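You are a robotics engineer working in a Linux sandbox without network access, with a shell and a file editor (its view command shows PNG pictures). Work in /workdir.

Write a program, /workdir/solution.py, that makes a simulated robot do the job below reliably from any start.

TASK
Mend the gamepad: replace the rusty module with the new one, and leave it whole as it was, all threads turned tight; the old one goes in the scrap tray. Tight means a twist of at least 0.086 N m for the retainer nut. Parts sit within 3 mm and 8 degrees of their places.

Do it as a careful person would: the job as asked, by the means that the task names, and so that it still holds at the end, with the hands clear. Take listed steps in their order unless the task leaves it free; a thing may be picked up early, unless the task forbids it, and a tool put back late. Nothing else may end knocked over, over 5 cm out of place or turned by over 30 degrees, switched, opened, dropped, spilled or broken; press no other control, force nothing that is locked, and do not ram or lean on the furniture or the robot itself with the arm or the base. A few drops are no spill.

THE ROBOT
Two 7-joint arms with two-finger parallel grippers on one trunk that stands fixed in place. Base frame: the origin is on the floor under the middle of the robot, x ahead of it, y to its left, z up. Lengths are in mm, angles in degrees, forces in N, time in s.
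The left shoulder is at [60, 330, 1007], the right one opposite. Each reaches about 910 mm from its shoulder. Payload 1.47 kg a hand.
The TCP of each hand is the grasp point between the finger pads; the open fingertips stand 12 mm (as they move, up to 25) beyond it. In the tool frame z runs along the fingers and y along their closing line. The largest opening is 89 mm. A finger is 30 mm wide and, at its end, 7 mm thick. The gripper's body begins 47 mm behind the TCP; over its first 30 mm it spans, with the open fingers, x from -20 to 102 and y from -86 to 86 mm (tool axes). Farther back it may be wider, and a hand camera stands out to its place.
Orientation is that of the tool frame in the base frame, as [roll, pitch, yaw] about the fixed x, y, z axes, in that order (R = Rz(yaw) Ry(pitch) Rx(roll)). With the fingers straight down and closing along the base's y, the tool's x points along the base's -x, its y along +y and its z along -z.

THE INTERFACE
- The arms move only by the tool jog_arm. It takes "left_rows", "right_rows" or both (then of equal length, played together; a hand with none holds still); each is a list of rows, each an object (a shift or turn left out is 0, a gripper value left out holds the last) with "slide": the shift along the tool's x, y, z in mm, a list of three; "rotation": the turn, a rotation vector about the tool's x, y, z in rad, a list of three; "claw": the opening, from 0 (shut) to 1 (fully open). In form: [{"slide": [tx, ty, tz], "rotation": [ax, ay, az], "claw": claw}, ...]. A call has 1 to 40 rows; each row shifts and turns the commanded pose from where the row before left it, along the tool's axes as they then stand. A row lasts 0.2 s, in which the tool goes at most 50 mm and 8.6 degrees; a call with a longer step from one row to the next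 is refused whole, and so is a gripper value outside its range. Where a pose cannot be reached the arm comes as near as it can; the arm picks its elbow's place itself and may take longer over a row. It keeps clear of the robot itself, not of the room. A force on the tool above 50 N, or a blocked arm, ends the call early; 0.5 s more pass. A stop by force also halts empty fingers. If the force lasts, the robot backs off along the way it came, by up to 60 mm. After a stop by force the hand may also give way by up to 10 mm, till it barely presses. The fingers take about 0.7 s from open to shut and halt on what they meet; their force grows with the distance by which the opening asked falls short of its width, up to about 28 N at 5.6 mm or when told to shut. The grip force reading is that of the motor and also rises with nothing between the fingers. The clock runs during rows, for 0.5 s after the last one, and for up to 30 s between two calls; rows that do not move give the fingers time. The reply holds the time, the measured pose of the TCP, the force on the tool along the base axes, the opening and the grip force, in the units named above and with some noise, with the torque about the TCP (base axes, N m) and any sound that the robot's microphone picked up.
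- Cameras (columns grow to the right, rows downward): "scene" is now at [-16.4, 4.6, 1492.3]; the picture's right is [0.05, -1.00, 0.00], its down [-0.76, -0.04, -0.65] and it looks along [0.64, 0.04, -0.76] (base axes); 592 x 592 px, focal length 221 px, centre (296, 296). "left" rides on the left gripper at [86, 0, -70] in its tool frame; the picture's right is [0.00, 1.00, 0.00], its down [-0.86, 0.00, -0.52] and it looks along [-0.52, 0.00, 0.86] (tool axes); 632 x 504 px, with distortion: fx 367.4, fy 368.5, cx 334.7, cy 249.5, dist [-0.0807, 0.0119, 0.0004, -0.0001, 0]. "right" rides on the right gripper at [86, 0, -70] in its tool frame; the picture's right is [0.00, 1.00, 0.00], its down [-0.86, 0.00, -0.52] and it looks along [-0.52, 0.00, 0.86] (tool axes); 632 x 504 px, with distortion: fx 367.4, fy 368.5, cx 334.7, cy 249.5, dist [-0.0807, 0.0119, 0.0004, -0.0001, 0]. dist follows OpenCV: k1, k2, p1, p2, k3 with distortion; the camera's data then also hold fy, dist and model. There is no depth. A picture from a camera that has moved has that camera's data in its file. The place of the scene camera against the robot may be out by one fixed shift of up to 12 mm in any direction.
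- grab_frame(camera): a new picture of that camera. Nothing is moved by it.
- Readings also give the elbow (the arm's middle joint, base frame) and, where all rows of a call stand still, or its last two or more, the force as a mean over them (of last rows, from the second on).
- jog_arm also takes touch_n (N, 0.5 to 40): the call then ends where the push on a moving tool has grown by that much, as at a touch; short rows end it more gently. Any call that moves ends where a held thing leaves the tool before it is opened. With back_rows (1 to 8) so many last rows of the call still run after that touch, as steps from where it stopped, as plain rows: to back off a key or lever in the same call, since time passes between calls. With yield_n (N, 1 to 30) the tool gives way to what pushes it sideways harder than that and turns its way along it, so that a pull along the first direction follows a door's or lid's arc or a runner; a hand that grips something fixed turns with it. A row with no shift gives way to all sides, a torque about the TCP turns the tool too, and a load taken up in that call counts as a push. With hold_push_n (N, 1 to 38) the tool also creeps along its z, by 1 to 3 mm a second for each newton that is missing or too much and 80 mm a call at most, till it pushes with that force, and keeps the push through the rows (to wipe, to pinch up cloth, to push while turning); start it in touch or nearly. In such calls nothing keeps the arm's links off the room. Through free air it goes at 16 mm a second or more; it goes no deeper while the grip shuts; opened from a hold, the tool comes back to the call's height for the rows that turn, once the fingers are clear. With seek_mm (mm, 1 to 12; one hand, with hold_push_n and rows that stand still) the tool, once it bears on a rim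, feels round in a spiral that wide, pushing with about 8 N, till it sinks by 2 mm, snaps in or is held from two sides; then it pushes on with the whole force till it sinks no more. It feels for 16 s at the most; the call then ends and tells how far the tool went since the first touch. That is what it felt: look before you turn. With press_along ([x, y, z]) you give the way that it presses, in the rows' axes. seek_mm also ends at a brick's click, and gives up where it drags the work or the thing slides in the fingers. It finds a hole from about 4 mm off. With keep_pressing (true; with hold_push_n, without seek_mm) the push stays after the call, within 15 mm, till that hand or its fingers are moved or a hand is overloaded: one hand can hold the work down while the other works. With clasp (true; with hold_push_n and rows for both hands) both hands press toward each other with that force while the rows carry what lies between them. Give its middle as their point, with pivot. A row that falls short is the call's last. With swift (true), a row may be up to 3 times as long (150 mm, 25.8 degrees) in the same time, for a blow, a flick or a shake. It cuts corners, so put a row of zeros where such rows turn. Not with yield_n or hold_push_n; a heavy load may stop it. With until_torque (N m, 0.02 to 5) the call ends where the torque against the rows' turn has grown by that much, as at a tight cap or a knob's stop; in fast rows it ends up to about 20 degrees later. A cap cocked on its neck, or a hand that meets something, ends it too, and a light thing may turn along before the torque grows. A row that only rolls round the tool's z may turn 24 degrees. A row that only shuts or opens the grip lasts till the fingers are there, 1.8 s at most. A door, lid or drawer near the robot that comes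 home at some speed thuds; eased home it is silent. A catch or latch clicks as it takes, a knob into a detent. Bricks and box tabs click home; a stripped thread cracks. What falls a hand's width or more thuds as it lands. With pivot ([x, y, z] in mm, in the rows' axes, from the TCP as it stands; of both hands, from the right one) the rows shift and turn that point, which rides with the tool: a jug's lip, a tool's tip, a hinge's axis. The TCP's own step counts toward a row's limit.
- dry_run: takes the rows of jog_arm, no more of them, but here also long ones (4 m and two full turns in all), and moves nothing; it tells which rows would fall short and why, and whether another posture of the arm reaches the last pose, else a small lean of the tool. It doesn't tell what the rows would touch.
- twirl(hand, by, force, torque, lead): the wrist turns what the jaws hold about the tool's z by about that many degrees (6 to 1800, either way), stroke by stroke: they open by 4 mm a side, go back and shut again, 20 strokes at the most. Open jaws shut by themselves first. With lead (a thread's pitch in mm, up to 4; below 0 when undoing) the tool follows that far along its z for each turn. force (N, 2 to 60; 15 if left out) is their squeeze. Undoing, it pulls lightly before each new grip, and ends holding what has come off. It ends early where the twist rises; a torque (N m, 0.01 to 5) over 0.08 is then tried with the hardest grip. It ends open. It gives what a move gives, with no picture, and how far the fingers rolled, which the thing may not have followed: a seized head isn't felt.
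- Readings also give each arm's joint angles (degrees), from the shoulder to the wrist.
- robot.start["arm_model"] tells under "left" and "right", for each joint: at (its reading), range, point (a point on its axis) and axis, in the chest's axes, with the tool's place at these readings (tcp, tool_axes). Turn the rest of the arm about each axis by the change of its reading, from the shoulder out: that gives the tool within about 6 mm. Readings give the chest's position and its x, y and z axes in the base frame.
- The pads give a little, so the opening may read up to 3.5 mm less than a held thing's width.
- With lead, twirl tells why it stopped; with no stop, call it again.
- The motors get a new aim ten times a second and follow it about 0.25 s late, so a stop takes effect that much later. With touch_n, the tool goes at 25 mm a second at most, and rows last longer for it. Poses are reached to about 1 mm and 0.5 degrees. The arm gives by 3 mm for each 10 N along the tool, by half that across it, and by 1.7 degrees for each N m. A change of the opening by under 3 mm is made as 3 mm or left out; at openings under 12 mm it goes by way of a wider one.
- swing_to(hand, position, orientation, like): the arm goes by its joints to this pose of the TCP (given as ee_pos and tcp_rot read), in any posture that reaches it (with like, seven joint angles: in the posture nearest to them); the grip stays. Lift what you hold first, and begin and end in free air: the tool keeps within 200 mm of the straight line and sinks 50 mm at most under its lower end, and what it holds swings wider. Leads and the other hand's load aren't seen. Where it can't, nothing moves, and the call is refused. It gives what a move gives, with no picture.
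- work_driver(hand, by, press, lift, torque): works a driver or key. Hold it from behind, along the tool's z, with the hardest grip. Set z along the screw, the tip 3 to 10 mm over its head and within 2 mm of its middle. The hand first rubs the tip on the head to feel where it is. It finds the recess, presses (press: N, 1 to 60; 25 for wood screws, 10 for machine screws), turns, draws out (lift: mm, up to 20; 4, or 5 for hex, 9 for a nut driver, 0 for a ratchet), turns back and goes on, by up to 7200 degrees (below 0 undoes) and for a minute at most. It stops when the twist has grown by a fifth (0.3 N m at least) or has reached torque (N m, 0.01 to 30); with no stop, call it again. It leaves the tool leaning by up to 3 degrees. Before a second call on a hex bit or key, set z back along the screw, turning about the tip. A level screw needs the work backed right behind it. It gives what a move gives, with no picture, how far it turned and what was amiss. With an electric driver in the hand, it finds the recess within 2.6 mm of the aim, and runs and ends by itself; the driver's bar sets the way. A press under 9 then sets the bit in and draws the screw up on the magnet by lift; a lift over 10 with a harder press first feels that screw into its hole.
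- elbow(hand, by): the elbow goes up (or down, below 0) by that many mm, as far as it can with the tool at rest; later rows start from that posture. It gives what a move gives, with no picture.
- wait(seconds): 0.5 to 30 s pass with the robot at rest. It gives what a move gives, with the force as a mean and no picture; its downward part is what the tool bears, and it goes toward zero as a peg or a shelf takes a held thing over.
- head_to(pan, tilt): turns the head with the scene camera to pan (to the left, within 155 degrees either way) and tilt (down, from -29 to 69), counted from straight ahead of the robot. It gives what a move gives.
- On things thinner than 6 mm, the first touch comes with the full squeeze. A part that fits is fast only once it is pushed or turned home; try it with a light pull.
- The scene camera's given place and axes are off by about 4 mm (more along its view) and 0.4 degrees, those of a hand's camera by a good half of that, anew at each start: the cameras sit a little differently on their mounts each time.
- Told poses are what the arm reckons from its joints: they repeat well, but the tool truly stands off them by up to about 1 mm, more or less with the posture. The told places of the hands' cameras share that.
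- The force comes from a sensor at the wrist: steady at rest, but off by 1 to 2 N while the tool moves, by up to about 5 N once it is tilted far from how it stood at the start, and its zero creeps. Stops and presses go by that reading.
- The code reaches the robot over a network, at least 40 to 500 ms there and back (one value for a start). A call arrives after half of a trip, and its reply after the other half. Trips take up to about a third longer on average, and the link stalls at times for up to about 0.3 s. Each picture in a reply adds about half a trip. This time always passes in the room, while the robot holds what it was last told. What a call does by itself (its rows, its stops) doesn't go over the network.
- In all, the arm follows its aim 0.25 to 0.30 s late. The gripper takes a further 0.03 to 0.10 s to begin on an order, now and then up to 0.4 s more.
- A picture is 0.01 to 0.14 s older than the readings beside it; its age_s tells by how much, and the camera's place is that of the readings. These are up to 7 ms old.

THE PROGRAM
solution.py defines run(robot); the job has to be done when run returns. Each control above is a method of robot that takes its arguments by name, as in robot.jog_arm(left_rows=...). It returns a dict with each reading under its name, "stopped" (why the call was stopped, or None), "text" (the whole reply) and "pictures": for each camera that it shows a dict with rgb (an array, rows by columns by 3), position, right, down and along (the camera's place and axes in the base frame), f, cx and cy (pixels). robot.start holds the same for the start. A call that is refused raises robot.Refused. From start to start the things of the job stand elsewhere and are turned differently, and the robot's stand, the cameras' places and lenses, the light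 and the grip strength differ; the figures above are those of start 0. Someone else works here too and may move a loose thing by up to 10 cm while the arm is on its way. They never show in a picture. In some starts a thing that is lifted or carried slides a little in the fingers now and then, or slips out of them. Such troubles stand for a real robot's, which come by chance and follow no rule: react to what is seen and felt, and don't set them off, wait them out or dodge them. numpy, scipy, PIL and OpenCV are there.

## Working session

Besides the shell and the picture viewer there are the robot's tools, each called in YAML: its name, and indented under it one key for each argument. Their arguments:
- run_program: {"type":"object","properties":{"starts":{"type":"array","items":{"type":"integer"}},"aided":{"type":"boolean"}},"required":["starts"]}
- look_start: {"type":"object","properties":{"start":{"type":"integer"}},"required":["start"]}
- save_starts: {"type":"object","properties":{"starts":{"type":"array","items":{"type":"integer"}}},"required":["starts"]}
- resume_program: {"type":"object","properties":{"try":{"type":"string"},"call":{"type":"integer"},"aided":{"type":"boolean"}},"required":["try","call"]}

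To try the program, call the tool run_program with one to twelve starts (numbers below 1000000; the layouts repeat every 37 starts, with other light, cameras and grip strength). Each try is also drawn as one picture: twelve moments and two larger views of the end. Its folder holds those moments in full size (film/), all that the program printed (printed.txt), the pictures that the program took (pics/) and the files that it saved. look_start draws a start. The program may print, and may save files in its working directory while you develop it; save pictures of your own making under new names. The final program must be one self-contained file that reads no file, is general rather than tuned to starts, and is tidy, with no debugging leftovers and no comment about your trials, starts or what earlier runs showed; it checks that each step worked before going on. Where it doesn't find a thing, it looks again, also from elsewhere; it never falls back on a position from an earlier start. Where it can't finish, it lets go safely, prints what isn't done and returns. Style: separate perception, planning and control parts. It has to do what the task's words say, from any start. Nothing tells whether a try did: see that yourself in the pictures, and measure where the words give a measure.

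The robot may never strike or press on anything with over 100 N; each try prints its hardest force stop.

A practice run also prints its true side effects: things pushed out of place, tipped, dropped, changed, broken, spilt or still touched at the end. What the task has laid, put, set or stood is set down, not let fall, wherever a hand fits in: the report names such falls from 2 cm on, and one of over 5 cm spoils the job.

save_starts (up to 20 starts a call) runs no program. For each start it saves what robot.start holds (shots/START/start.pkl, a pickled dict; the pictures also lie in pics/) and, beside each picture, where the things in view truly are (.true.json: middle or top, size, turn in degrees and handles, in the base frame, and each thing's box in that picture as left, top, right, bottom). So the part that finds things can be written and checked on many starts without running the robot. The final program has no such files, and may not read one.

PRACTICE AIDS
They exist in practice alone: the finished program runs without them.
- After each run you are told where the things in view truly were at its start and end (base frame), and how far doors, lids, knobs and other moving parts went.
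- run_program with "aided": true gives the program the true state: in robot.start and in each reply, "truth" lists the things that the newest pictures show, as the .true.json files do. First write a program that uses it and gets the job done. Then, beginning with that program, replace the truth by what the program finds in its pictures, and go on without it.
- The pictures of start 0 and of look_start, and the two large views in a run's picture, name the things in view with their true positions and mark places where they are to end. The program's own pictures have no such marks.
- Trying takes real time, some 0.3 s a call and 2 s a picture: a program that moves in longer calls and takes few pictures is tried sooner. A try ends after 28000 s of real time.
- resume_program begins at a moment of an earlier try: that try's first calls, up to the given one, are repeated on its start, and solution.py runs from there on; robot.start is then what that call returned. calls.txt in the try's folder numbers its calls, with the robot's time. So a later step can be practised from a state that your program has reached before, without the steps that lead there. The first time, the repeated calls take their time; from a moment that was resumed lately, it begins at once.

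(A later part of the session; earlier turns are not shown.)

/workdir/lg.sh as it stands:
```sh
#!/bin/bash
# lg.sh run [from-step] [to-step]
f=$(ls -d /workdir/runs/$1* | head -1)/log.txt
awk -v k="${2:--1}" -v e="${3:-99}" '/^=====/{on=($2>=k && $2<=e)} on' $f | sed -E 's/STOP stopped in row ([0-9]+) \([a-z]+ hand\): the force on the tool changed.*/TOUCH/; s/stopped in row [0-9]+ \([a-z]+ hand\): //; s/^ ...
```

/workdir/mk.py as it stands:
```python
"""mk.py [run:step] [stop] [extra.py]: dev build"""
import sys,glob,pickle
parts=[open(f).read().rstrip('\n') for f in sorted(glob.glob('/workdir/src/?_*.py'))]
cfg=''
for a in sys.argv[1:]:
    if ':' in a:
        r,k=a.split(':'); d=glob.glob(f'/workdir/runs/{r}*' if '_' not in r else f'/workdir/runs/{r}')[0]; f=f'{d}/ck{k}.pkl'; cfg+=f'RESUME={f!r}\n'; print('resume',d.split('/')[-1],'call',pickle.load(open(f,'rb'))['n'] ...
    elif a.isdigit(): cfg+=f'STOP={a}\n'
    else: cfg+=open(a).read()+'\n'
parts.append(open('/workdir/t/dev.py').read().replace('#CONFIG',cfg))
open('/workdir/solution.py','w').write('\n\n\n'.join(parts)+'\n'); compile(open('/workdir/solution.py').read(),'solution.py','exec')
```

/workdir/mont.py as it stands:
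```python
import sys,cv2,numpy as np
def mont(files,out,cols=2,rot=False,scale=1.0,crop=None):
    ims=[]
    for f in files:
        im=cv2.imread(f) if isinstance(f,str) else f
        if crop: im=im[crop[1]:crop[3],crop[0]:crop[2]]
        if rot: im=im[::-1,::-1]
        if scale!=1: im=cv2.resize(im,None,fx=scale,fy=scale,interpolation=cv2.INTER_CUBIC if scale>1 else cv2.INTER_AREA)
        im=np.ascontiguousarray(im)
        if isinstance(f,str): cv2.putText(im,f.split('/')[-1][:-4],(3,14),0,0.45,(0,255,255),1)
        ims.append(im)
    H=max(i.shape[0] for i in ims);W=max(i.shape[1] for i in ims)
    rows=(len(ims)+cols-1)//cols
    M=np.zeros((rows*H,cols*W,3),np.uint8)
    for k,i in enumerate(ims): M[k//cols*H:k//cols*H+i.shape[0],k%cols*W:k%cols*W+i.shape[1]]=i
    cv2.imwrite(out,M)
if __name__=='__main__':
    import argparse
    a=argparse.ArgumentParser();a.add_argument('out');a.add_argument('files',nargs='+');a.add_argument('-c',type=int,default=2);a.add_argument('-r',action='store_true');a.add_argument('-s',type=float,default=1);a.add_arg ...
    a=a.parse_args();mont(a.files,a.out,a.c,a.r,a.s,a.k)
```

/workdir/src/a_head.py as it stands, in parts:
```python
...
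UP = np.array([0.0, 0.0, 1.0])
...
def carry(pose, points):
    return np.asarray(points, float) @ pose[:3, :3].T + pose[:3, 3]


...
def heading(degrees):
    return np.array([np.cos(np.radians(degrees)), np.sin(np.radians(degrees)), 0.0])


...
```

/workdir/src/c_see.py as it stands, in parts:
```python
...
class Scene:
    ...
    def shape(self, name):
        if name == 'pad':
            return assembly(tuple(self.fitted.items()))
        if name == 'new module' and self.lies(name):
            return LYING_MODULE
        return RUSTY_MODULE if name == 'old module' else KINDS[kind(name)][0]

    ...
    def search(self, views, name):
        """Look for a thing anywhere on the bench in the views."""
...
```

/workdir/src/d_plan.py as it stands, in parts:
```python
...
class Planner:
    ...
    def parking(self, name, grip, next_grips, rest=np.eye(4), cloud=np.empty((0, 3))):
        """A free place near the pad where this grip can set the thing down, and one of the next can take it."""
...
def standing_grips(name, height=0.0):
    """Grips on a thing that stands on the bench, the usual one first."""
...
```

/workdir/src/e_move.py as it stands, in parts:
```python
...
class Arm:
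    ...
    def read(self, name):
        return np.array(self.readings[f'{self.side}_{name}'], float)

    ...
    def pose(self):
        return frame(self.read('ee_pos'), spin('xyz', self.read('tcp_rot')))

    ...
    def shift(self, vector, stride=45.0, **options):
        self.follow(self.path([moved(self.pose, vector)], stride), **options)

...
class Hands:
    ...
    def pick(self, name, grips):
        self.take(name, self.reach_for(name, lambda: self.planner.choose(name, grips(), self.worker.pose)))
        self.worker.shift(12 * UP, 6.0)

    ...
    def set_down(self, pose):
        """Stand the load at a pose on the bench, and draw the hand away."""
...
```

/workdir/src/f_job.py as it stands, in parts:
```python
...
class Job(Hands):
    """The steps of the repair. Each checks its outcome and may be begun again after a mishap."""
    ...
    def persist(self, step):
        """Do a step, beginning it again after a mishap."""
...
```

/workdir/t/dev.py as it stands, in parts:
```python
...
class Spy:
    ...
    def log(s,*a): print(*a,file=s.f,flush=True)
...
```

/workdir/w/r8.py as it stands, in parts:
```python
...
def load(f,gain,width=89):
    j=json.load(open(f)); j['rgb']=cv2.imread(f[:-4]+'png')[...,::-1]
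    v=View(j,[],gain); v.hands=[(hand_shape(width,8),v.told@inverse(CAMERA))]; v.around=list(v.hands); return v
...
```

```bash
cd /workdir; python3 sm.py 040 | grep -v "feel_in\|hold\|heard" | cut -c1-200
```

```text
## 040_start10 last step 20 pull {4: 15, 5: 0, 6: 0, 7: 14, 11: 0} Mz 0.13 unscrew calls 15
   seat 12:pr1.1,pr-0.8,pr-0.8 13:pr0.2 14:pr4.8 15:pr1.3,pr-0.7 16:pr1.3,pr-0.2 17:pr7.6,fe-2.4,pr0.2 18:pr1.4,pr0.4
   low 15:shell 0.53 18:left cap 0.0
## 040_start11 last step 20 pull {4: 15, 5: 14, 6: 0, 7: 14, 11: 0} Mz 0.12 unscrew calls 15
   seat 12:pr1.2,pr-0.8,pr-0.9 13:pr0.1 14:pr4.2 15:pr1.3,pr-0.6 16:pr1.5,pr-0.2 17:pr1.2,pr0.3 18:pr1.3,pr0.5
   low 16:pad 0.54
    9: 166 park>set_down>travel>go R t 374.7 [516.4, -44.4, 795.8] STOP stopped in row 4 (right hand): the held thing left the tool; the comma q [41, 26, -9, 112, 6, 42, 123] el
    9: MISHAP the load slipped out of the fingers
## 040_start12 last step 20 pull {4: 9, 5: 15, 6: 7, 7: 16, 11: 0} Mz 0.21 unscrew calls 15
   seat 12:pr1.2,pr-0.7,pr-0.8 13:pr12.0,fe-0.8 14:pr4.3 15:pr1.6,pr-0.5 16:pr1.6,pr0.3 17:pr6.8,fe0.3,pr0.8 18:pr6.4,fe-0.9,pr0.7
   low 12:new module 0.54 16:cross 0.51
## 040_start13 last step 20 pull {4: 13, 5: 10, 6: 0, 7: 8, 11: 0} Mz 0.12 unscrew calls 15
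   seat 12:pr1.7,pr-0.5,pr-0.2 13:pr0.0 14:pr4.4 15:pr1.4,pr-0.2 16:pr1.5,pr0.5 17:pr1.2,pr0.8 18:pr1.1,pr0.8
## 040_start16 last step 20 pull {4: 17, 5: 10, 6: 0, 7: 17, 11: 0} Mz 0.13 unscrew calls 15
   seat 12:pr1.5,pr-0.5,pr-0.5 13:pr1.1 14:pr4.7 15:pr1.7,pr-0.6 16:pr1.5,pr-0.1 17:pr6.2,fe-2.5,pr0.6 18:pr1.3,pr0.7
    9: 162 park>set_down>travel>go R t 375.4 [532.4, -195.2, 795.4] STOP stopped in row 5 (right hand): the held thing left the tool; the comma q [-17, 23, 33, 123, -20, 40, 95]
    9: MISHAP the load slipped out of the fingers
## 040_start17 last step 12 pull {4: 16, 5: 15, 6: 0, 7: 14, 11: 0} Mz 0 unscrew calls 15
   seat
   low 11:tray 0.24
    12: MISHAP no grip suits the new module
    12: MISHAP no grip suits the new module
    12: MISHAP no grip suits the new module
    12: MISHAP no grip suits the new module
## 040_start18 last step 10 pull {4: 14, 5: 10, 6: 8, 7: 14} Mz 0 unscrew calls 15
   seat
   low 3:new module 0.0 9:bar 0.0
    9: 164 persist>lift_bar>lift_off R t 364.8 [598.0, -52.9, 830.9] STOP stopped in row 4 (right hand): the held thing left the tool; the comma 
    9: MISHAP the load slipped out of the fingers
    9: MISHAP the bar is nowhere in sight
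    10: MISHAP it is not clear which module is rusty
    10: MISHAP it is not clear which module is rusty
    10: MISHAP it is not clear which module is rusty
    10: MISHAP it is not clear which module is rusty
## 040_start21 last step 15 pull {4: 16, 5: 7, 6: 0, 7: 12, 11: 0} Mz 0.13 unscrew calls 17
   seat 12:pr1.1,pr-0.5,pr-0.6 13:pr0.3 14:pr4.8
    15: 359 offer>reach_for>travel>go R t 654.5 [725.2, 7.2, 833.6] out of reach, approached as far as the arm can: row 8 (row 8: the arm is stretched; short by 30.0 mm and 8.0 d
    15: MISHAP the right hand did not get to its goal: out of reach
    15: 361 persist>recover>shift R t 656.0 [723.6, 6.6, 863.5] out of reach, approached as far as the arm can: row 4 (row 4: the arm is stretched; short by 10.0 mm and 0.0 degre
    15: 372 offer>reach_for>travel>go R t 673.1 [715.4, 36.3, 822.9] out of reach, approached as far as the arm can: row 8 (row 8: the arm is stretched; short by 19.0 mm and 7.0 
    15: MISHAP the right hand did not get to its goal: out of reach
    15: 374 persist>recover>shift R t 674.5 [713.3, 35.3, 852.8] out of reach, approached as far as the arm can: row 4 (row 4: the arm is stretched; short by 11.0 mm and 0.0 degr
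    15: 384 offer>reach_for>travel>go R t 690.7 [711.6, 39.7, 822.9] out of reach, approached as far as the arm can: row 8 (row 8: the arm is stretched; short by 15.0 mm and 6.0 
    15: MISHAP the right hand did not get to its goal: out of reach
    15: 386 persist>recover>shift R t 692.2 [710.4, 39.3, 853.7] out of reach, approached as far as the arm can: row 4 (row 4: the arm is stretched; short by 10.0 mm and 0.0 degr
    15: 397 offer>reach_for>travel>go R t 709.5 [713.8, 36.8, 823.3] out of reach, approached as far as the arm can: row 8 (row 8: the arm is stretched; short by 18.0 mm and 7.0 
    15: MISHAP the right hand did not get to its goal: out of reach
## 040_start26 last step 7 pull {4: 12, 5: 10, 6: 0} Mz 0 unscrew calls 0
   seat
    5: 72 park>set_down>travel>go R t 142.4 [602.7, 52.9, 800.5] STOP stopped in row 8 (left hand): the force on the tool passed its limit a the left forearm leant on something,
    5: MISHAP the right hand did not get to its goal: stopped in row 8 (left hand): the force on the tool passed its limit at 54 N (the readings are from aft
    7: 111 take_off>pull_off>bear_down>go L t 225.3 [525.9, 33.1, 822.2] F [-0.4, 0.0, -0.2] Mz 0.02 w 0.0  the left forearm leant on something, up to 26 N stops so far: 1, the 
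    7: 112 take_off>pull_off>bear_down>settle L t 226.4 [525.8, 32.0, 821.1] F [-0.5, -0.1, 0.0] Mz 0.02 w 0.0  the left forearm leant on something, up to 35 N hardest press of 
    7: 113 take_off>pull_off>bear_down>settle L t 227.5 [523.5, 29.2, 818.9] F [-0.4, -0.1, 0.1] Mz 0.02 w 0.0  the left forearm leant on something, up to 36 N hardest press of 
    7: 114 take_off>pull_off>bear_down>settle L t 228.6 [522.5, 29.9, 819.6] F [-0.5, -0.1, 0.0] Mz 0.02 w 0.0  the left forearm leant on something, up to 31 N hardest press of 
    7: 115 take_off>pull_off>bear_down>settle L t 229.7 [523.8, 29.3, 819.7] F [-0.6, 0.1, 0.2] Mz 0.0 w 0.0  the left forearm leant on something, up to 29 N hardest press of ba
    7: 116 take_off>pull_off>bear_down>lower L t 232.5 [528.2, 33.5, 820.9] STOP stopped in row 7 (left hand): the arm was blocked (forearm on somethin the left forearm leant on
    7: MISHAP the left hand did not find the pad
    7: 126 take_off>pull_off>bear_down>go L t 253.6 [525.5, 31.9, 820.8] F [-0.5, -0.3, 0.1] Mz 0.06 w 0.0  the left forearm leant on something, up to 15 N hardest press of base
    7: 127 take_off>pull_off>bear_down>settle L t 254.7 [525.2, 31.2, 820.3] F [-0.5, -0.2, 0.0] Mz 0.04 w 0.0  the left forearm leant on something, up to 18 N hardest press of 
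    7: 128 take_off>pull_off>bear_down>settle L t 255.8 [523.7, 30.5, 819.7] F [-0.3, -0.3, -0.1] Mz 0.05 w 0.0  the left forearm leant on something, up to 18 N hardest press of
## 040_start6 last step 20 pull {4: 13, 5: 13, 6: 0, 7: 14, 11: 0} Mz 0.18 unscrew calls 15
   seat 12:pr1.3,pr-0.2,pr-0.4 13:pr0.0 14:pr5.1 15:pr1.7,pr-0.2 16:pr1.5,pr0.2 17:pr6.5,fe0.7,pr0.9 18:pr1.3,pr0.7
   low 11:tray 0.34 15:shell 0.53 16:pad 0.5
## 040_start8 last step 20 pull {4: 8, 5: 16, 6: 0, 7: 15, 11: 0} Mz 0.16 unscrew calls 17
   seat 12:pr1.6,pr-0.6,pr-0.6 13:pr0.1 14:pr4.5 15:pr1.9,pr-0.5 16:pr5.1,fe0.0,pr0.3 17:pr7.0,fe-0.4,pr0.6 18:pr6.8,fe-3.1,pr0.8
    4: 63 take_off>pull_off>bear_down>press L t 126.5 [643.3, -197.1, 800.3] STOP stopped in row 6 (left hand): the arm was blocked (hand on something o stops so far: 1 q [36, 5
    7: 116 take_off>pull_off>bear_down>press L t 228.8 [679.5, -168.6, 812.0] STOP stopped in row 6 (left hand): the arm was blocked; the commanded pose  stops so far: 2 q [38, 
## 040_start9 last step 20 pull {4: 17, 5: 19, 6: 0, 7: 14, 11: 0} Mz 0.19 unscrew calls 15
   seat 12:pr1.4,pr-0.5,pr-0.5 13:pr11.7,fe-0.2 14:pr4.6 15:pr0.9,pr-0.6 16:pr4.8,fe0.2,pr0.2 17:pr6.3,fe-0.2,pr0.5 18:pr6.4,fe-2.5,pr0.8
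```

```bash
cd /workdir; for s in 16 11 18; do echo "### $s"; grep -B5 -A9 "left the tool" runs/040_start$s/log.txt | sed -E 's/ q \[.*//; s/, / /g' | cut -c1-170; done; echo; grep -n "see new module" runs/040_start17/log.txt runs/040_start18/log.txt; grep -n "TRUE new place module" runs/040_start18/log.txt
```

```text
### 16
      TRUE moved knurled nut [420.0 445.0 747.0] -> [490.0 445.0 747.0] -180.0 tilt 0
161 persist>lift_bar>lift_off R t 373.6 [604.3 -166.7 843.0] F [-0.4 0.0 0.3] Mz 0.01 w 18.0  
      TRUE load bar off(tool) [-2.9 -6.4 28.2] tilt 180 yaw -34.0 at [537.0 -190.0 742.0]
      TRUE moved knurled nut [490.0 445.0 747.0] -> [420.0 445.0 747.0] -180.0 tilt 0
      TRUE moved knurled nut [420.0 445.0 747.0] -> [490.0 445.0 747.0] -180.0 tilt 0
162 park>set_down>travel>go R t 375.4 [532.4 -195.2 795.4] F [-0.2 0.2 0.1] Mz 0.01 w 0.0 STOP stopped in row 5 (right hand): the held thing left the tool; the comma
MISHAP the load slipped out of the fingers
163 persist>look PIC
      TRUE moved knurled nut [490.0 445.0 747.0] -> [420.0 445.0 747.0] -180.0 tilt 0
      TRUE moved knurled nut [420.0 445.0 747.0] -> [490.0 445.0 747.0] -180.0 tilt 0
164 persist>recover>grip R t 377.0 [532.6 -195.4 795.5] F [-0.5 -0.1 0.4] Mz 0.01 w 10.1  
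      TRUE moved knurled nut [490.0 445.0 747.0] -> [420.0 445.0 747.0] -180.0 tilt 0
      TRUE moved knurled nut [420.0 445.0 747.0] -> [490.0 445.0 747.0] -180.0 tilt 0
165 persist>recover>shift R t 379.0 [532.0 -195.2 845.9] F [-0.4 0.0 0.3] Mz 0.0 w 10.1  
      TRUE moved knurled nut [490.0 445.0 747.0] -> [420.0 445.0 747.0] -180.0 tilt 0
### 11
163 persist>lift_bar>take>lower R t 368.2 [597.0 -53.9 794.0] F [-0.1 -0.2 -0.1] Mz 0.02 w 28.0  
164 persist>lift_bar>take>grip R t 369.6 [597.0 -54.0 794.2] F [-0.2 -0.3 0.0] Mz 0.01 w 17.9  
      TRUE load bar off(tool) [ 0.1 -0.9 -1.2] tilt 0 yaw -95.0 at [598.0 -54.0 821.0]
165 persist>lift_bar>lift_off R t 372.9 [597.1 -54.2 844.8] F [0.0 -0.3 -0.5] Mz 0.01 w 17.9  
      TRUE load bar off(tool) [-3.  13.  28.8] tilt 0 yaw -102.0 at [504.0 -40.0 742.0]
166 park>set_down>travel>go R t 374.7 [516.4 -44.4 795.8] F [0.0 -0.4 -0.3] Mz 0.01 w 0.0 STOP stopped in row 4 (right hand): the held thing left the tool; the comma
MISHAP the load slipped out of the fingers
167 persist>look PIC
168 persist>recover>grip R t 376.3 [516.4 -44.4 795.8] F [0.1 -0.3 -0.2] Mz 0.01 w 10.1  
169 persist>recover>shift R t 378.2 [516.9 -44.3 846.1] F [-0.1 -0.3 -0.4] Mz 0.01 w 10.1  
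170 recover>look_down>travel>go R t 381.6 [478.7 -44.7 894.8] F [0.0 0.0 -0.6] Mz -0.02 w 88.8 
171 persist>recover>look_down>look PIC
172 persist>recover>locate>look PIC
    see bar [503.7 -40.  739.2] -102.6 share 1.0 [-12.8   4.1   0. ]
===== 10 find the rusty module call 172
### 18
161 lift_bar>reach_for>locate>look PIC
    see pad [588.8 -51.7 739.9] -96.0 share 0.8 [-0.  -0.3  0. ]
162 persist>lift_bar>take>lower R t 361.3 [597.8 -53.0 794.3] F [-0.2 0.0 -0.4] Mz 0.01 w 27.9  
163 persist>lift_bar>take>grip R t 362.4 [597.8 -52.9 794.3] F [-0.2 0.2 -0.3] Mz 0.01 w 18.3  
      TRUE load bar off(tool) [-0.1  0.1 36.5] tilt 0 yaw -95.0 at [598.0 -53.0 770.0]
164 persist>lift_bar>lift_off R t 364.8 [598.0 -52.9 830.9] F [-0.1 0.0 -0.2] Mz 0.0 w 0.0 STOP stopped in row 4 (right hand): the held thing left the tool; the comma 
MISHAP the load slipped out of the fingers
165 persist>look PIC
166 persist>recover>grip R t 366.2 [598.1 -52.8 831.0] F [-0.2 0.1 -0.5] Mz 0.0 w 9.9  
167 persist>recover>shift R t 368.1 [597.8 -53.0 881.6] F [-0.1 0.2 -0.5] Mz 0.0 w 9.9  
168 recover>look_down>travel>go R t 371.4 [560.6 -52.9 894.8] F [-0.1 -0.1 -0.4] Mz 0.05 w 88.8 
169 persist>recover>look_down>look PIC
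170 persist>recover>locate>look PIC
    see bar [598.1 -52.8 739.9] -95.9 share 0.0 [0. 0. 0.]
171 locate>look_down>travel>go R t 373.2 [560.4 -52.3 915.6] F [0.0 0.1 -0.4] Mz 0.03 w 88.8 

runs/040_start17/log.txt:16:    see new module [ 760.9 -142.   740. ] -2.4 share 0.92 
runs/040_start18/log.txt:16:    see new module [795.9 -74.6 750. ] -15.9 share 0.97 
runs/040_start18/log.txt:47:    see new module [795.9 -74.6 749.9] -15.9 share 0.0 [0. 0. 0.]
runs/040_start18/log.txt:51:    see new module [718.2 -41.1 749.9] -20.7 share 0.8 [-77.6  33.5   0. ]
runs/040_start18/log.txt:54:    see new module [718.1 -40.9 749.9] -20.7 share 0.7 [-0.1  0.2  0. ]
runs/040_start18/log.txt:66:    see new module [ 595.8 -157.2  749.9] -80.7 share 0.78 [ 0.1 -0.2  0. ]
runs/040_start18/log.txt:77:    see new module [435.6  52.6 739.9] -59.9 share 0.83 [-0.1  0.3  0. ]
44:      TRUE new place module [748.0, -53.0, 750.0] 157.0 tilt 90
48:      TRUE new place module [737.0, -49.0, 750.0] -21.0 tilt 90
148:      TRUE new place module [593.0, -83.0, 774.0] -97.0 tilt 0
```

```bash
cd /workdir; cat > sl.py <<'EOF'
import sys,glob,re,numpy as np
for d in sorted(sum([glob.glob(f'/workdir/runs/{a}*') for a in sys.argv[1:]],[])):
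    L=open(d+'/log.txt').read().split('\n'); step=0; prev=None; out=[]
    for i,l in enumerate(L):
        m=re.match(r'===== (\d+)',l)
        if m: step=int(m[1])
        m=re.search(r'TRUE load (.*?) off\(tool\) \[(.*?)\] tilt (\S+) yaw \S+ at (.*)',l)
        if not m: continue
        o=np.array(m[2].split(),float); nxt=next(x for x in L[i+1:] if re.match(r'\d+ ',x)); who=nxt.split()[1].split('>')[-3:]
        if 'unscrew' in nxt or 'screw_on R' in nxt or 'pull>' in nxt: continue
        if np.linalg.norm(o)>(4.5 if m[1] in('nut','cross') else 3.2) or (int(m[3])%90 not in(0,1,2,89,88) ): out.append(f'   {step} {m[1]} {o} tilt {m[3]} z {m[4].split()[-1]} {">".join(who)} w{re.search(r" w (\S+)",nxt)[1] if " w " in nxt else ""}')
    print(d.split('/')[-1]); print('\n'.join(out[:10])) if out else None
EOF
python3 sl.py 040; sed -n 36,52p runs/040_start18/log.txt | sed -E 's/ q \[.*//; s/, / /g' | cut -c1-150
```

```text
040_start10
   17 right cap [ 1.4  0.4 -4.3] tilt 0 z 796.0] push_on>offer>feel_in w18.5
040_start11
   9 bar [-3.  13.  28.8] tilt 0 z 742.0] set_down>travel>go w0.0
040_start12
   3 new module [-0.6 -3.1 -2.5] tilt 90 z 762.0] stand_module>pick>shift w20.1
   18 left cap [-1.  -1.7 -3.1] tilt 0 z 796.0] push_on>offer>feel_in w18.4
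040_start13
040_start16
   4 left cap [ 1.1 -0.5 -2.1] tilt 3 z 778.0] set_down>travel>go w18.7
   7 shell [-0.5 -0.3  4.3] tilt 1 z 781.0] set_down>travel>go w58.1
   9 bar [-2.9 -6.4 28.2] tilt 180 z 742.0] set_down>travel>go w0.0
   17 right cap [-0.1 -1.2 -5.4] tilt 0 z 796.0] push_on>offer>feel_in w18.5
040_start17
040_start18
   9 bar [-0.1  0.1 36.5] tilt 0 z 770.0] persist>lift_bar>lift_off w0.0
040_start21
   7 shell [-1.5 -1.1  3.8] tilt 1 z 783.0] set_down>travel>go w58.0
   11 old module [-0.3 -0.4 -0.9] tilt 16 z 837.0] scrap_module>travel>go w20.0
   15 shell [ 1.  -0.7  0.2] tilt 3 z 818.0] reach_for>travel>go w58.0
   15 shell [ 0.  -1.   0.6] tilt 3 z 807.0] reach_for>travel>go w58.0
   15 shell [ 0.1 -1.3  0.3] tilt 3 z 807.0] reach_for>travel>go w58.0
   15 shell [ 0.4 -0.3  0.8] tilt 3 z 807.0] reach_for>travel>go w58.0
040_start26
040_start6
040_start8
   18 left cap [ 0.1 -0.4 -1.5] tilt 3 z 802.0] push_on>offer>lower w18.9
   18 left cap [ 1.3 -0.9 -5.4] tilt 0 z 796.0] push_on>offer>feel_in w18.4
040_start9
   18 left cap [-0.3 -0.2 -0.8] tilt 3 z 802.0] push_on>offer>lower w18.8
   18 left cap [-1.5 -0.1 -3.7] tilt 1 z 796.0] push_on>offer>feel_in w18.5
      TRUE load pad off(tool) [-1.  -2.8  1. ] tilt 0 yaw -46.0 at [617.0 -83.0 778.0]
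28 place_pad>move_pad>pick>shift R t 62.4 [631.6 -70.6 797.6] F [0.1 0.2 -3.5] Mz 0.02 w 57.9  
29 move_pad>set_down>travel>go R t 64.8 [605.7 -56.6 815.4] F [-0.1 0.2 -3.3] Mz 0.04 w 57.9 
30 place_pad>move_pad>set_down>lower R t 67.6 [606.1 -54.9 785.7] F [0.0 -0.2 -2.5] Mz 0.05 w 57.9 STOP stopped in row 6 (right hand): the force on th
      TRUE new place thumb cap [593.0 -83.0 795.0] -97.0 tilt 0
31 move_pad>set_down>let_load_go>grip R t 68.7 [606.2 -54.9 785.9] F [-0.1 0.1 -0.3] Mz 0.03 w 72.0  
32 place_pad>move_pad>set_down>go R t 70.0 [605.6 -55.4 836.2] F [0.1 0.2 -0.2] Mz 0.05 w 72.0  
===== 3 stand the new module up call 32
      TRUE new place module [748.0 -53.0 750.0] 157.0 tilt 90
33 pick>reach_for>travel>go R t 74.3 [795.8 -74.6 820.2] F [0.3 0.0 -0.2] Mz 0.03 w 32.1 
34 pick>reach_for>locate>look PIC
    see new module [795.9 -74.6 749.9] -15.9 share 0.0 [0. 0. 0.]
      TRUE new place module [737.0 -49.0 750.0] -21.0 tilt 90
35 locate>look_down>travel>go R t 76.8 [758.5 -75.3 915.5] F [0.3 0.1 -0.3] Mz 0.03 w 88.8 
36 reach_for>locate>look_down>look PIC
    see new module [718.2 -41.1 749.9] -20.7 share 0.8 [-77.6  33.5   0. ]
37 pick>reach_for>travel>go R t 79.2 [729.5 -44.5 820.4] F [0.1 -0.1 -0.1] Mz 0.02 w 31.5 
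```

```bash
cd /workdir; grep -n "see bar" runs/040_start16/log.txt runs/040_start11/log.txt; grep -n "PIC" runs/040_start16/log.txt | awk -F'[: ]' '{printf "%s ", $2}'; echo; ls runs/040_start16/pics/*right.png | xargs -n1 basename | tr '\n' ' '; grep "TRUE load bar" runs/040_start16/log.txt
```

```text
runs/040_start16/log.txt:476:    see bar [ 536.8 -191.6  738.5] -33.7 share 0.99 [4.4 3.7 0. ]
runs/040_start16/log.txt:712:    see bar [ 536.6 -190.9  738.5] -33.7 share 1.0 [-0.2  0.6  0. ]
runs/040_start16/log.txt:736:    see bar [ 605.8 -168.5  816.3] -64.9 share 1.0 [ 1.1 -1.2  0. ]
runs/040_start11/log.txt:230:    see bar [503.7 -40.  739.2] -102.6 share 1.0 [-12.8   4.1   0. ]
runs/040_start11/log.txt:320:    see bar [503.6 -40.5 739.2] -102.7 share 1.0 [-0.1 -0.6  0. ]
runs/040_start11/log.txt:329:    see bar [597.1 -53.5 817.6] -95.6 share 1.0 [0.2 0.4 0. ]
5 7 9 11 15 17 19 21 23 25 34 43 51 55 64 76 87 104 114 132 152 158 163 167 168 170 174 184 194 200 205 215 226 237 242 248 253 263 370 375 381 392 398 408 419 424 431 442 447 454 465 473 
000_right.png 007_right.png 009_right.png 011_right.png 014_right.png 020_right.png 022_right.png 025_right.png 027_right.png 030_right.png 033_right.png 045_right.png 057_right.png 067_right.png 073_right.png 084_right.png 098_right.png 112_right.png 132_right.png 144_right.png 164_right.png 188_right.png 195_right.png 201_right.png 205_right.png 206_right.png 208_right.png 213_right.png 223_right.png 234_right.png 241_right.png 246_right.png 257_right.png 269_right.png 280_right.png 286_right.png 292_right.png 297_right.png 308_right.png 420_right.png 425_right.png 432_right.png 443_right.png 449_right.png 460_right.png 471_right.png 476_right.png 484_right.png 495_right.png 500_right.png 507_right.png 519_right.png 527_right.png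       TRUE load bar off(tool) [-0.4 -1.  -2.2] tilt 0 yaw -65.0 at [605.0, -166.0, 820.0]
      TRUE load bar off(tool) [-2.9 -6.4 28.2] tilt 180 yaw -34.0 at [537.0, -190.0, 742.0]
      TRUE load bar off(tool) [-0.  -1.  -1.8] tilt 180 yaw -34.0 at [537.0, -190.0, 754.0]
      TRUE load bar off(tool) [-1.8 -0.6 -0.7] tilt 180 yaw -65.0 at [605.0, -166.0, 798.0]
```

```bash
cd /workdir; python3 mont.py v/a.png runs/040_start16/pics/{195,280,286,292}_right.png -c 2 -s 1.5 -k 130 130 530 440
```

```text
(no output)
```

View /workdir/v/a.png

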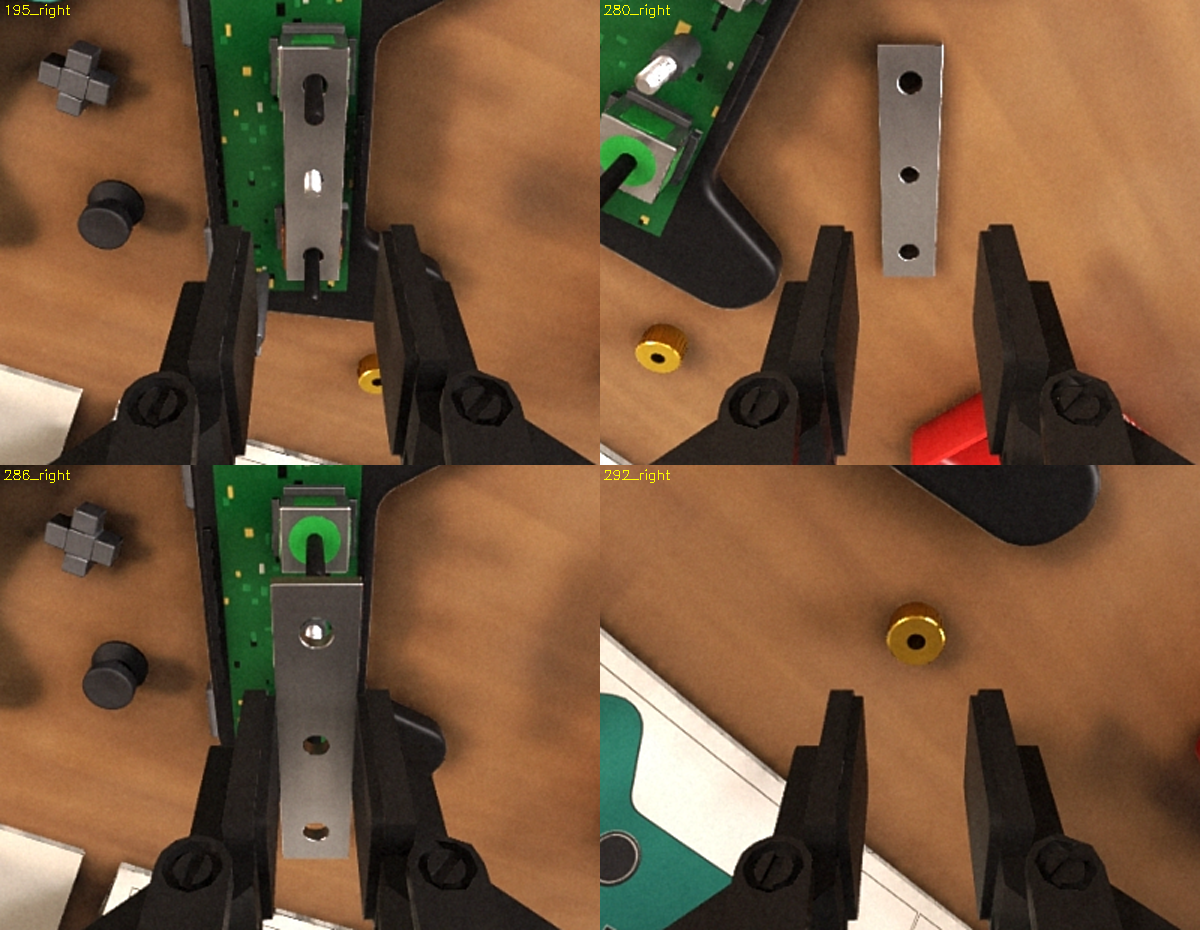

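```bash
cd /workdir; cat > t/x3.py <<'EOF'
_steps=Job.steps
def shuttle(self,name,n):
    spots=[self.scene.pose(name).copy()]
    for i in range(n):
        LOG('--- carry',name,i)
        def one():
            self.pick(name,lambda:standing_grips(name))
            self.worker.shift(25*UP)
            if len(spots)<2:
                self.planner.claims['x']=np.vstack([carry(spots[0],self.scene.shape(name).points)+d*heading(a) for a in range(0,360,45) for d in (0,25,50)])
                spots.append(self.planner.parking(name,self.load.grip,standing_grips(name))); del self.planner.claims['x']
            self.set_down(spots[(i+1)%2])
        self.persist(one)
def steps(self):
    s=_steps(self)[:10]
    return s+[('sh '+n,partial(shuttle,self,n,k)) for n,k in SH]
Job.steps=steps
SH=[('bar',14)]
EOF
python3 mk.py 040_start13:10 t/x3.py
```

```text
resume 040_start13 call 163
```

resume_program:
  try: "040_start13"
  call: 163
  aided: true

```text
start 13: the program ran to its end; ended at 599 s after 157 calls; force stops 0; side effects: none; picture: runs/041_start13/film.png
truly, at the start (base frame, mm): gamepad body middle [684.0, -199.0, 766.0], turned -64.0 degrees; module middle [793.0, -87.0, 750.0], turned -32.0 degrees; top shell middle [684.0, -199.0, 770.0], turned -64.0 degrees; direction cross middle [685.0, -138.0, 791.0], turned -64.0 degrees; thumb cap middle [679.0, -168.0, 795.0], turned -64.0 degrees; thumb cap middle [705.0, -223.0, 795.0], turned -64.0 degrees; scrap tray top [558.0, 63.0, 744.0], turned 37.0 degrees; scrap tray middle [558.0, 63.0, 751.0], turned 37.0 degrees; leaflet middle [727.0, 197.0, 873.0], turned -45.0 degrees
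truly, at the end (base frame, mm): gamepad body middle [647.0, -118.0, 766.0], turned -105.0 degrees; retainer bar middle [582.0, -100.0, 742.0], turned 74.0 degrees; module middle [508.0, -35.0, 760.0], turned 129.0 degrees; module middle [647.0, -150.0, 774.0], turned -105.0 degrees; retainer nut middle [580.0, -20.0, 745.0], turned -92.0 degrees; top shell middle [757.0, -165.0, 756.0], turned -106.0 degrees; direction cross middle [741.0, -285.0, 745.0], turned -147.0 degrees; thumb cap middle [661.0, -236.0, 748.0], turned -66.0 degrees; thumb cap middle [700.0, -268.0, 748.0], turned -106.0 degrees; rusty module middle [663.0, -92.0, 774.0], turned -105.0 degrees; scrap tray top [558.0, 63.0, 744.0], turned 37.0 degrees; scrap tray middle [558.0, 63.0, 751.0], turned 37.0 degrees; leaflet middle [727.0, 197.0, 873.0], turned -45.0 degrees
Mishap: the load slipped out of the fingers.
done to step 11
```

```bash
cd /workdir; python3 sl.py 041; grep -c "carry" runs/041*/log.txt; grep "TRUE load" runs/041*/log.txt | cut -c1-70 | head -30; sed -i "s/^SH=.*/SH=[('bar',6),('left cap',6),('nut',6),('cross',6),('new module',6),('shell',6)]/" t/x3.py; python3 mk.py 040_start16:10 t/x3.py
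```

```text
041_start13
   10 bar [ 31.4 -35.5  59.1] tilt 0 z 742.0] set_down>travel>go w0.0
14
      TRUE load bar off(tool) [-0.7 -0.5 -1. ] tilt 0 yaw -106.0 at [5
      TRUE load bar off(tool) [-0.5 -0.6 -0.1] tilt 0 yaw -106.0 at [4
      TRUE load bar off(tool) [ 0.1 -0.8 -0.5] tilt 0 yaw -106.0 at [5
      TRUE load bar off(tool) [-0.1 -0.7 -1. ] tilt 0 yaw -106.0 at [4
      TRUE load bar off(tool) [-0.4 -0.5 -0.7] tilt 0 yaw -106.0 at [5
      TRUE load bar off(tool) [ 31.4 -35.5  59.1] tilt 0 yaw -97.0 at 
      TRUE load bar off(tool) [-0.6 -0.4 -0.4] tilt 0 yaw -97.0 at [57
      TRUE load bar off(tool) [-1.2 -0.9 -1.3] tilt 0 yaw 74.0 at [461
      TRUE load bar off(tool) [-0.8 -1.  -0.8] tilt 0 yaw 74.0 at [582
      TRUE load bar off(tool) [-1.  -1.  -0.4] tilt 0 yaw 74.0 at [462
      TRUE load bar off(tool) [-0.3 -0.4 -0.5] tilt 0 yaw 74.0 at [582
      TRUE load bar off(tool) [-0.3 -1.1 -1.2] tilt 0 yaw 74.0 at [462
      TRUE load bar off(tool) [ 0.  -1.1 -0.6] tilt 0 yaw 74.0 at [582
      TRUE load bar off(tool) [-0.9 -1.  -0.1] tilt 0 yaw 74.0 at [462
      TRUE load bar off(tool) [ 0.2 -0.5 -0.8] tilt 0 yaw 74.0 at [582
      TRUE load bar off(tool) [-0.  -1.  -0.7] tilt 0 yaw 73.0 at [462
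resume 040_start16 call 168
```

resume_program:
  try: "040_start16"
  call: 168
  aided: true

```text
start 16: the program ran to its end; ended at 941 s after 368 calls; force stops 1, the hardest at 50 N; side effects: none; picture: runs/042_start16/film.png
truly, at the start (base frame, mm): gamepad body middle [541.0, -127.0, 766.0], turned -59.0 degrees; module middle [734.0, -53.0, 750.0], turned 81.0 degrees; top shell middle [541.0, -127.0, 770.0], turned -59.0 degrees; direction cross middle [537.0, -66.0, 791.0], turned -59.0 degrees; thumb cap middle [533.0, -97.0, 795.0], turned -59.0 degrees; thumb cap middle [565.0, -148.0, 795.0], turned -59.0 degrees; scrap tray top [379.0, -163.0, 744.0], turned 9.0 degrees; leaflet middle [425.0, 104.0, 873.0], turned 0.0 degrees; scrap tray middle [379.0, -163.0, 751.0], turned 9.0 degrees; pulley sheave middle [395.0, 285.0, 749.0], turned 180.0 degrees; pulley sheave middle [490.0, 285.0, 749.0], turned 180.0 degrees; flanged bearing middle [433.0, 370.0, 748.0], turned 180.0 degrees; flanged bearing middle [495.0, 370.0, 748.0], turned 180.0 degrees
truly, at the end (base frame, mm): gamepad body middle [597.0, -170.0, 766.0], turned -66.0 degrees; retainer bar middle [537.0, -191.0, 742.0], turned -34.0 degrees; module middle [541.0, -161.0, 750.0], turned 129.0 degrees; module middle [617.0, -194.0, 774.0], turned -66.0 degrees; retainer nut middle [527.0, -67.0, 745.0], turned -62.0 degrees; top shell middle [748.0, -147.0, 756.0], turned -108.0 degrees; direction cross middle [686.0, -154.0, 745.0], turned -88.0 degrees; thumb cap middle [662.0, -107.0, 748.0], turned -115.0 degrees; thumb cap middle [741.0, -275.0, 748.0], turned 12.0 degrees; rusty module middle [593.0, -139.0, 774.0], turned -66.0 degrees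; scrap tray top [379.0, -163.0, 744.0], turned 9.0 degrees; knurled nut middle [420.0, 445.0, 747.0], turned -180.0 degrees; flanged bearing middle [433.0, 370.0, 748.0], turned 180.0 degrees; knurled nut middle [490.0, 445.0, 747.0], turned -180.0 degrees; flanged bearing middle [495.0, 370.0, 748.0], turned 180.0 degrees; pulley sheave middle [395.0, 285.0, 749.0], turned 180.0 degrees
Mishap: the load slipped out of the fingers.
Mishap: the load slipped out of the fingers.
Mishap: the load slipped out of the fingers.
Mishap: the load slipped out of the fingers.
Mishap: the fingers missed the left cap.
Mishap: the load slipped out of the fingers.
Mishap: the load slipped out of the fingers.
Mishap: no grip suits the new module.
Mishap: no grip suits the new module.
Mishap: no grip suits the new module.
Mishap: it went wrong four times.
Mishap: no grip suits the new module.
Mishap: no grip suits the new module.
Mishap: no grip suits the new module.
Mishap: no grip suits the new module.
Mishap: it went wrong four times.
Mishap: no grip suits the new module.
Mishap: no grip suits the new module.
Mishap: no grip suits the new module.
Mishap: no grip suits the new module.
Mishap: it went wrong four times.
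Mishap: no grip suits the new module.
Mishap: no grip suits the new module.
Mishap: no grip suits the new module.
Mishap: no grip suits the new module.
Mishap: it went wrong four times.
FAILED step 14 sh new module Trouble('it went wrong four times')
```

```bash
cd /workdir; python3 sl.py 042; grep -B7 -A1 "left the tool" runs/041*/log.txt | cut -c1-150; grep -c "carry" runs/042*/log.txt; grep "MISHAP" runs/042*/log.txt
```

```text
042_start16
   10 bar [-0.2  9.2 28.6] tilt 0 z 742.0] set_down>travel>go w0.0
   10 bar [ 1.2  0.5 35.3] tilt 0 z 742.0] persist>one>shift w0.0
   11 left cap [ 0.2 -0.7 -3.2] tilt 0 z 749.0] one>set_down>lower w16.8
   11 left cap [ 0.7 -0.8 -5.1] tilt 0 z 749.0] one>set_down>lower w16.8
   11 left cap [ 1.3 -0.4 -5.2] tilt 0 z 748.0] one>set_down>lower w16.8
   13 cross [ 0.2 -0.8 -4.7] tilt 0 z 777.0] set_down>travel>go w22.1
   14 new module [ 31.5 -38.8  59.9] tilt 0 z 774.0] set_down>travel>go w0.0
    see bar [580.6 -99.9 739.5] -105.5 share 1.0 [-0.2 -0.3  0. ]
208 one>pick>take>lower R t 428.1 [580.7, -99.5, 765.7] F [0.6, 0.3, 0.3] Mz 0.01 w 27.5  
209 one>pick>take>grip R t 429.2 [580.7, -99.4, 765.9] F [0.5, 0.3, 0.4] Mz 0.0 w 17.9  
      TRUE load bar off(tool) [-0.4 -0.5 -0.7] tilt 0 yaw -106.0 at [581.0, -100.0, 755.0]
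210 persist>one>pick>shift R t 430.4 [580.5, -99.8, 778.7] F [0.4, 0.4, 0.0] Mz -0.01 w 17.9  
211 shuttle>persist>one>shift R t 431.5 [580.4, -99.2, 803.5] F [0.3, 0.4, 0.1] Mz 0.0 w 17.9  
      TRUE load bar off(tool) [ 31.4 -35.5  59.1] tilt 0 yaw -97.0 at [577.0, -112.0, 742.0]
212 one>set_down>travel>go R t 433.1 [551.5, -72.4, 825.8] F [0.6, 0.3, 0.1] Mz 0.0 w 0.0 STOP stopped in row 4 (right hand): the held thing left the 
MISHAP the load slipped out of the fingers
29
MISHAP the load slipped out of the fingers
MISHAP the load slipped out of the fingers
MISHAP the load slipped out of the fingers
MISHAP the load slipped out of the fingers
MISHAP the fingers missed the left cap
MISHAP the load slipped out of the fingers
MISHAP the load slipped out of the fingers
MISHAP no grip suits the new module
MISHAP no grip suits the new module
MISHAP no grip suits the new module
MISHAP it went wrong four times
MISHAP no grip suits the new module
MISHAP no grip suits the new module
MISHAP no grip suits the new module
MISHAP no grip suits the new module
MISHAP it went wrong four times
MISHAP no grip suits the new module
MISHAP no grip suits the new module
MISHAP no grip suits the new module
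MISHAP no grip suits the new module
MISHAP it went wrong four times
MISHAP no grip suits the new module
MISHAP no grip suits the new module
MISHAP no grip suits the new module
MISHAP no grip suits the new module
MISHAP it went wrong four times
```

```bash
cd /workdir; grep -B4 -A1 "left the tool\|passed its limit\|MISHAP the fingers" runs/042*/log.txt | grep -v "knurled\|PIC" | sed -E 's/ q \[.*//; s/, / /g; s/stopped in row//' | cut -c1-140; grep -v "knurled\|flanged\|pulley" runs/042*/log.txt | grep -A14 "14 new module\|TRUE load new module off(tool) \[ 31" | grep "see\|MISH" | head
```

```text
194 shuttle>persist>one>shift R t 424.4 [536.9 -190.8 801.7] F [-0.4 0.0 0.1] Mz 0.01 w 18.0  
      TRUE load bar off(tool) [-0.2  9.2 28.6] tilt 0 yaw -13.0 at [450.0 -93.0 742.0]
      TRUE moved pulley sheave [395.0 285.0 749.0] -> [490.0 285.0 749.0] 180.0 tilt 0
195 one>set_down>travel>go R t 426.8 [452.0 -83.9 795.0] F [-0.5 0.0 0.5] Mz 0.02 w 0.0 STOP  9 (right hand): the held thing left the tool; 
MISHAP the load slipped out of the fingers
--
      TRUE moved pulley sheave [395.0 285.0 749.0] -> [490.0 285.0 749.0] 180.0 tilt 0
      TRUE moved pulley sheave [490.0 285.0 749.0] -> [395.0 285.0 749.0] 180.0 tilt 0
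237 shuttle>persist>one>shift R t 489.1 [451.9 -84.1 801.9] F [-0.4 0.2 0.5] Mz 0.0 w 0.0 STOP  2 (right hand): the held thing left the tool
MISHAP the load slipped out of the fingers
--
      TRUE moved flanged bearing [495.0 370.0 748.0] -> [433.0 370.0 748.0] 180.0 tilt 0
      TRUE moved flanged bearing [433.0 370.0 748.0] -> [495.0 370.0 748.0] 180.0 tilt 0
267 one>pick>take>grip R t 537.7 [491.9 -124.0 769.9] F [-0.2 0.2 0.2] Mz 0.0 w 17.3 STOP  1 (right hand): the held thing left the tool; the
MISHAP the load slipped out of the fingers
--
      TRUE moved flanged bearing [495.0 370.0 748.0] -> [433.0 370.0 748.0] 180.0 tilt 0
      TRUE moved flanged bearing [433.0 370.0 748.0] -> [495.0 370.0 748.0] 180.0 tilt 0
294 one>pick>take>grip R t 581.9 [490.8 -123.8 770.1] F [-0.2 0.0 -0.1] Mz 0.01 w 18.0 STOP  1 (right hand): the held thing left the tool; t
MISHAP the load slipped out of the fingers
--
310 one>pick>take>lower R t 607.3 [660.6 -108.1 769.7] F [0.0 0.5 0.5] Mz 0.0 w 29.5  
311 one>pick>take>grip R t 608.5 [661.1 -107.8 770.5] F [0.5 0.3 2.4] Mz 0.01 w 12.5  
MISHAP the fingers missed the left cap
--
      TRUE moved flanged bearing [495.0 370.0 748.0] -> [433.0 370.0 748.0] 180.0 tilt 0
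      TRUE moved flanged bearing [433.0 370.0 748.0] -> [495.0 370.0 748.0] 180.0 tilt 0
328 one>pick>take>grip R t 635.1 [492.4 -124.4 770.7] F [-0.6 0.4 0.3] Mz 0.0 w 17.5 STOP  1 (right hand): the held thing left the tool; the
MISHAP the load slipped out of the fingers
--
337 shuttle>persist>one>shift R t 648.1 [492.0 -124.9 806.8] F [-0.2 0.2 0.0] Mz 0.0 w 16.8  
338 one>set_down>travel>go R t 650.9 [662.0 -107.7 801.0] F [-0.2 -0.1 0.1] Mz 0.0 w 16.8 
      TRUE load left cap off(tool) [ 1.3 -0.4 -5.2] tilt 0 yaw -115.0 at [662.0 -107.0 748.0]
339 persist>one>set_down>lower R t 654.1 [661.0 -108.1 766.6] F [-0.3 0.1 1.7] Mz 0.0 w 16.8 STOP  8 (right hand): the force on the tool pas
      TRUE new place thumb cap [741.0 -275.0 748.0] 12.0 tilt 0
--
480 shuttle>persist>one>shift R t 886.4 [484.1 -68.3 806.5] F [-0.2 0.0 0.0] Mz 0.0 w 19.9  stops so far: 1 the hardest at 50 N 
      TRUE load new module off(tool) [ 31.5 -38.8  59.9] tilt 0 yaw -66.0 at [593.0 -139.0 774.0]
      TRUE moved flanged bearing [433.0 370.0 748.0] -> [495.0 370.0 748.0] 180.0 tilt 0
481 one>set_down>travel>go R t 888.6 [610.6 -185.8 844.4] F [0.1 0.5 0.6] Mz -0.02 w 0.0 STOP  8 (right hand): the held thing left the tool;
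MISHAP the load slipped out of the fingers
MISHAP the load slipped out of the fingers
    see new module [ 617.2 -195.8  738.5] 51.5 share 1.0 [ 6.8 -9.8  0. ]
MISHAP no grip suits the new module
```

```bash
cd /workdir; grep -v "knurled\|flanged\|pulley" runs/042*/log.txt | awk '/===== 11/{p=1} /===== 12/{p=0} p' | grep -v PIC | sed -E 's/ q \[.*//; s/, / /g; s/stopped in row//; s/^([0-9]+) [a-z_>]*>([a-z_]+>[a-z_]+) R t [0-9.]+/\1 \2/' | cut -c1-120 | head -36; for d in runs/040*; do grep -h "offer>pick>take>grip\|pick>take>grip" $d/log.txt | tail -2 | grep -o " w [0-9.]*" | tr '\n' ' '; done; grep -l "width - 2.5" runs/*/solution.py | head -2
```

```text
===== 11 sh left cap call 253
--- carry left cap 0
254 travel>go [661.1 -108.3 819.5] F [-0.3 0.1 0.5] Mz 0.01 w 30.5 
    see left cap [ 660.4 -108.1  738.5] -108.4 share 1.0 [-0.8  0.3  0. ]
256 take>lower [660.4 -107.9 769.8] F [-0.3 0.2 0.2] Mz 0.01 w 30.5  
257 take>grip [660.4 -107.8 770.0] F [-0.2 0.0 0.2] Mz 0.01 w 16.1  
      TRUE load left cap off(tool) [ 1.1 -1.  -1.8] tilt 0 yaw -109.0 at [661.0 -106.0 761.0]
258 pick>shift [660.7 -107.4 782.5] F [-0.2 0.2 0.2] Mz 0.01 w 16.1  
259 one>shift [661.0 -107.5 807.1] F [-0.4 0.3 0.4] Mz 0.01 w 16.1  
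260 travel>go [491.9 -124.5 800.6] F [-0.4 0.3 0.2] Mz 0.01 w 16.1 
261 set_down>lower [492.4 -123.6 770.2] F [-0.5 -0.1 0.4] Mz 0.01 w 16.1 STOP  5 (right hand): the force on the tool cha
      TRUE new place thumb cap [741.0 -275.0 748.0] 12.0 tilt 0
262 let_load_go>grip [492.5 -123.5 770.2] F [-0.6 0.0 0.2] Mz 0.01 w 29.5  
263 set_down>go [492.1 -124.1 819.9] F [-0.1 0.0 0.1] Mz 0.0 w 29.5  
--- carry left cap 1
264 travel>go [492.4 -123.2 820.3] F [-0.4 0.0 0.1] Mz 0.01 w 29.5 
    see left cap [ 492.3 -123.5  738.5] -108.4 share 1.0 [-0.   0.1  0. ]
266 take>lower [491.8 -124.0 769.7] F [-0.5 -0.1 0.0] Mz 0.0 w 29.5  
267 take>grip [491.9 -124.0 769.9] F [-0.2 0.2 0.2] Mz 0.0 w 17.3 STOP  1 (right hand): the held thing left the tool; th
MISHAP the load slipped out of the fingers
269 recover>grip [491.9 -124.0 769.9] F [-0.2 0.2 0.1] Mz 0.0 w 27.6  
270 recover>shift [491.4 -123.9 819.5] F [-0.1 0.0 0.1] Mz 0.02 w 27.6  
271 travel>go [492.7 -123.8 820.1] F [-0.3 0.2 0.2] Mz 0.01 w 30.7 
    see left cap [ 492.  -123.9  738.5] -108.4 share 1.0 [-0.3 -0.5  0. ]
273 take>lower [491.8 -124.2 770.2] F [-0.5 0.0 0.1] Mz 0.01 w 30.7  
274 take>grip [491.8 -124.2 770.2] F [-0.6 -0.1 0.4] Mz 0.01 w 16.3  
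      TRUE load left cap off(tool) [ 1.2 -0.7 -1.9] tilt 0 yaw -113.0 at [493.0 -123.0 761.0]
275 pick>shift [491.6 -123.8 782.6] F [0.0 0.2 0.0] Mz 0.02 w 16.3  
276 one>shift [491.5 -124.2 807.0] F [0.0 -0.1 0.1] Mz 0.02 w 16.3  
277 travel>go [661.4 -108.4 799.8] F [0.2 0.3 0.5] Mz 0.0 w 16.3 
278 set_down>lower [661.2 -108.6 769.6] F [-0.1 0.0 0.2] Mz 0.01 w 16.3 STOP  6 (right hand): the force on the tool chan
      TRUE new place thumb cap [741.0 -275.0 748.0] 12.0 tilt 0
279 let_load_go>grip [661.3 -108.6 769.7] F [-0.2 -0.1 0.2] Mz 0.01 w 30.0  
280 set_down>go [661.0 -108.8 820.1] F [-0.4 0.2 0.3] Mz 0.01 w 30.0  
--- carry left cap 2
281 travel>go [661.1 -108.5 819.8] F [-0.2 0.1 0.3] Mz 0.02 w 30.0 
 w 17.2  w 58.0  w 17.1  w 17.1  w 17.2  w 58.0  w 17.3  w 57.9  w 16.8  w 58.1  w 58.0  w 20.1  w 20.1  w 58.0  w 58.0  w 20.0  w 58.1  w 16.7  w 58.1  w 17.3  w 57.9  w 17.1  w 58.0 runs/033_start0/solution.py
runs/034_start2/solution.py
```

```bash
cd /workdir; for r in 030 031 032 033; do echo "## $r"; grep -h "=====" runs/$r*/log.txt | tail -3 | tr '\n' ' '; echo; done; W=130 ./lg.sh 032 17 18 | head -40
```

```text
## 030
===== 14 screw the nut on call 249 
## 031
===== 14 screw the nut on call 249 
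## 032
===== 15 fit the shell call 376 ===== 16 fit the cross call 409 ===== 17 fit the left cap call 435 
## 033
===== 18 fit the right cap call 435 ===== 19 put the pad back call 455 ===== 20 end call 466 
===== 17 fit the left cap call 435
436 travel>go R [641.0 -196.0 821.0] F [0.4 0.7 -0.3] Mz -0.01 w 28.9  q [14 34 -1 95 1 51 -33]
    see left cap [ 640.5 -196.4  739.9] -94.6 share 1.0 [-0.9 -0.4  0. ]
438 take>lower R [640.3 -196.5 772.0] F [-0.1 0.4 -0.1] Mz -0.02 w 28.9  
439 take>grip R [640.4 -196.4 772.4] F [-0.3 0.5 0.5] Mz -0.02 w 11.1  
Traceback (most recent call last):
<run_path>.Trouble: the fingers missed the left cap
```

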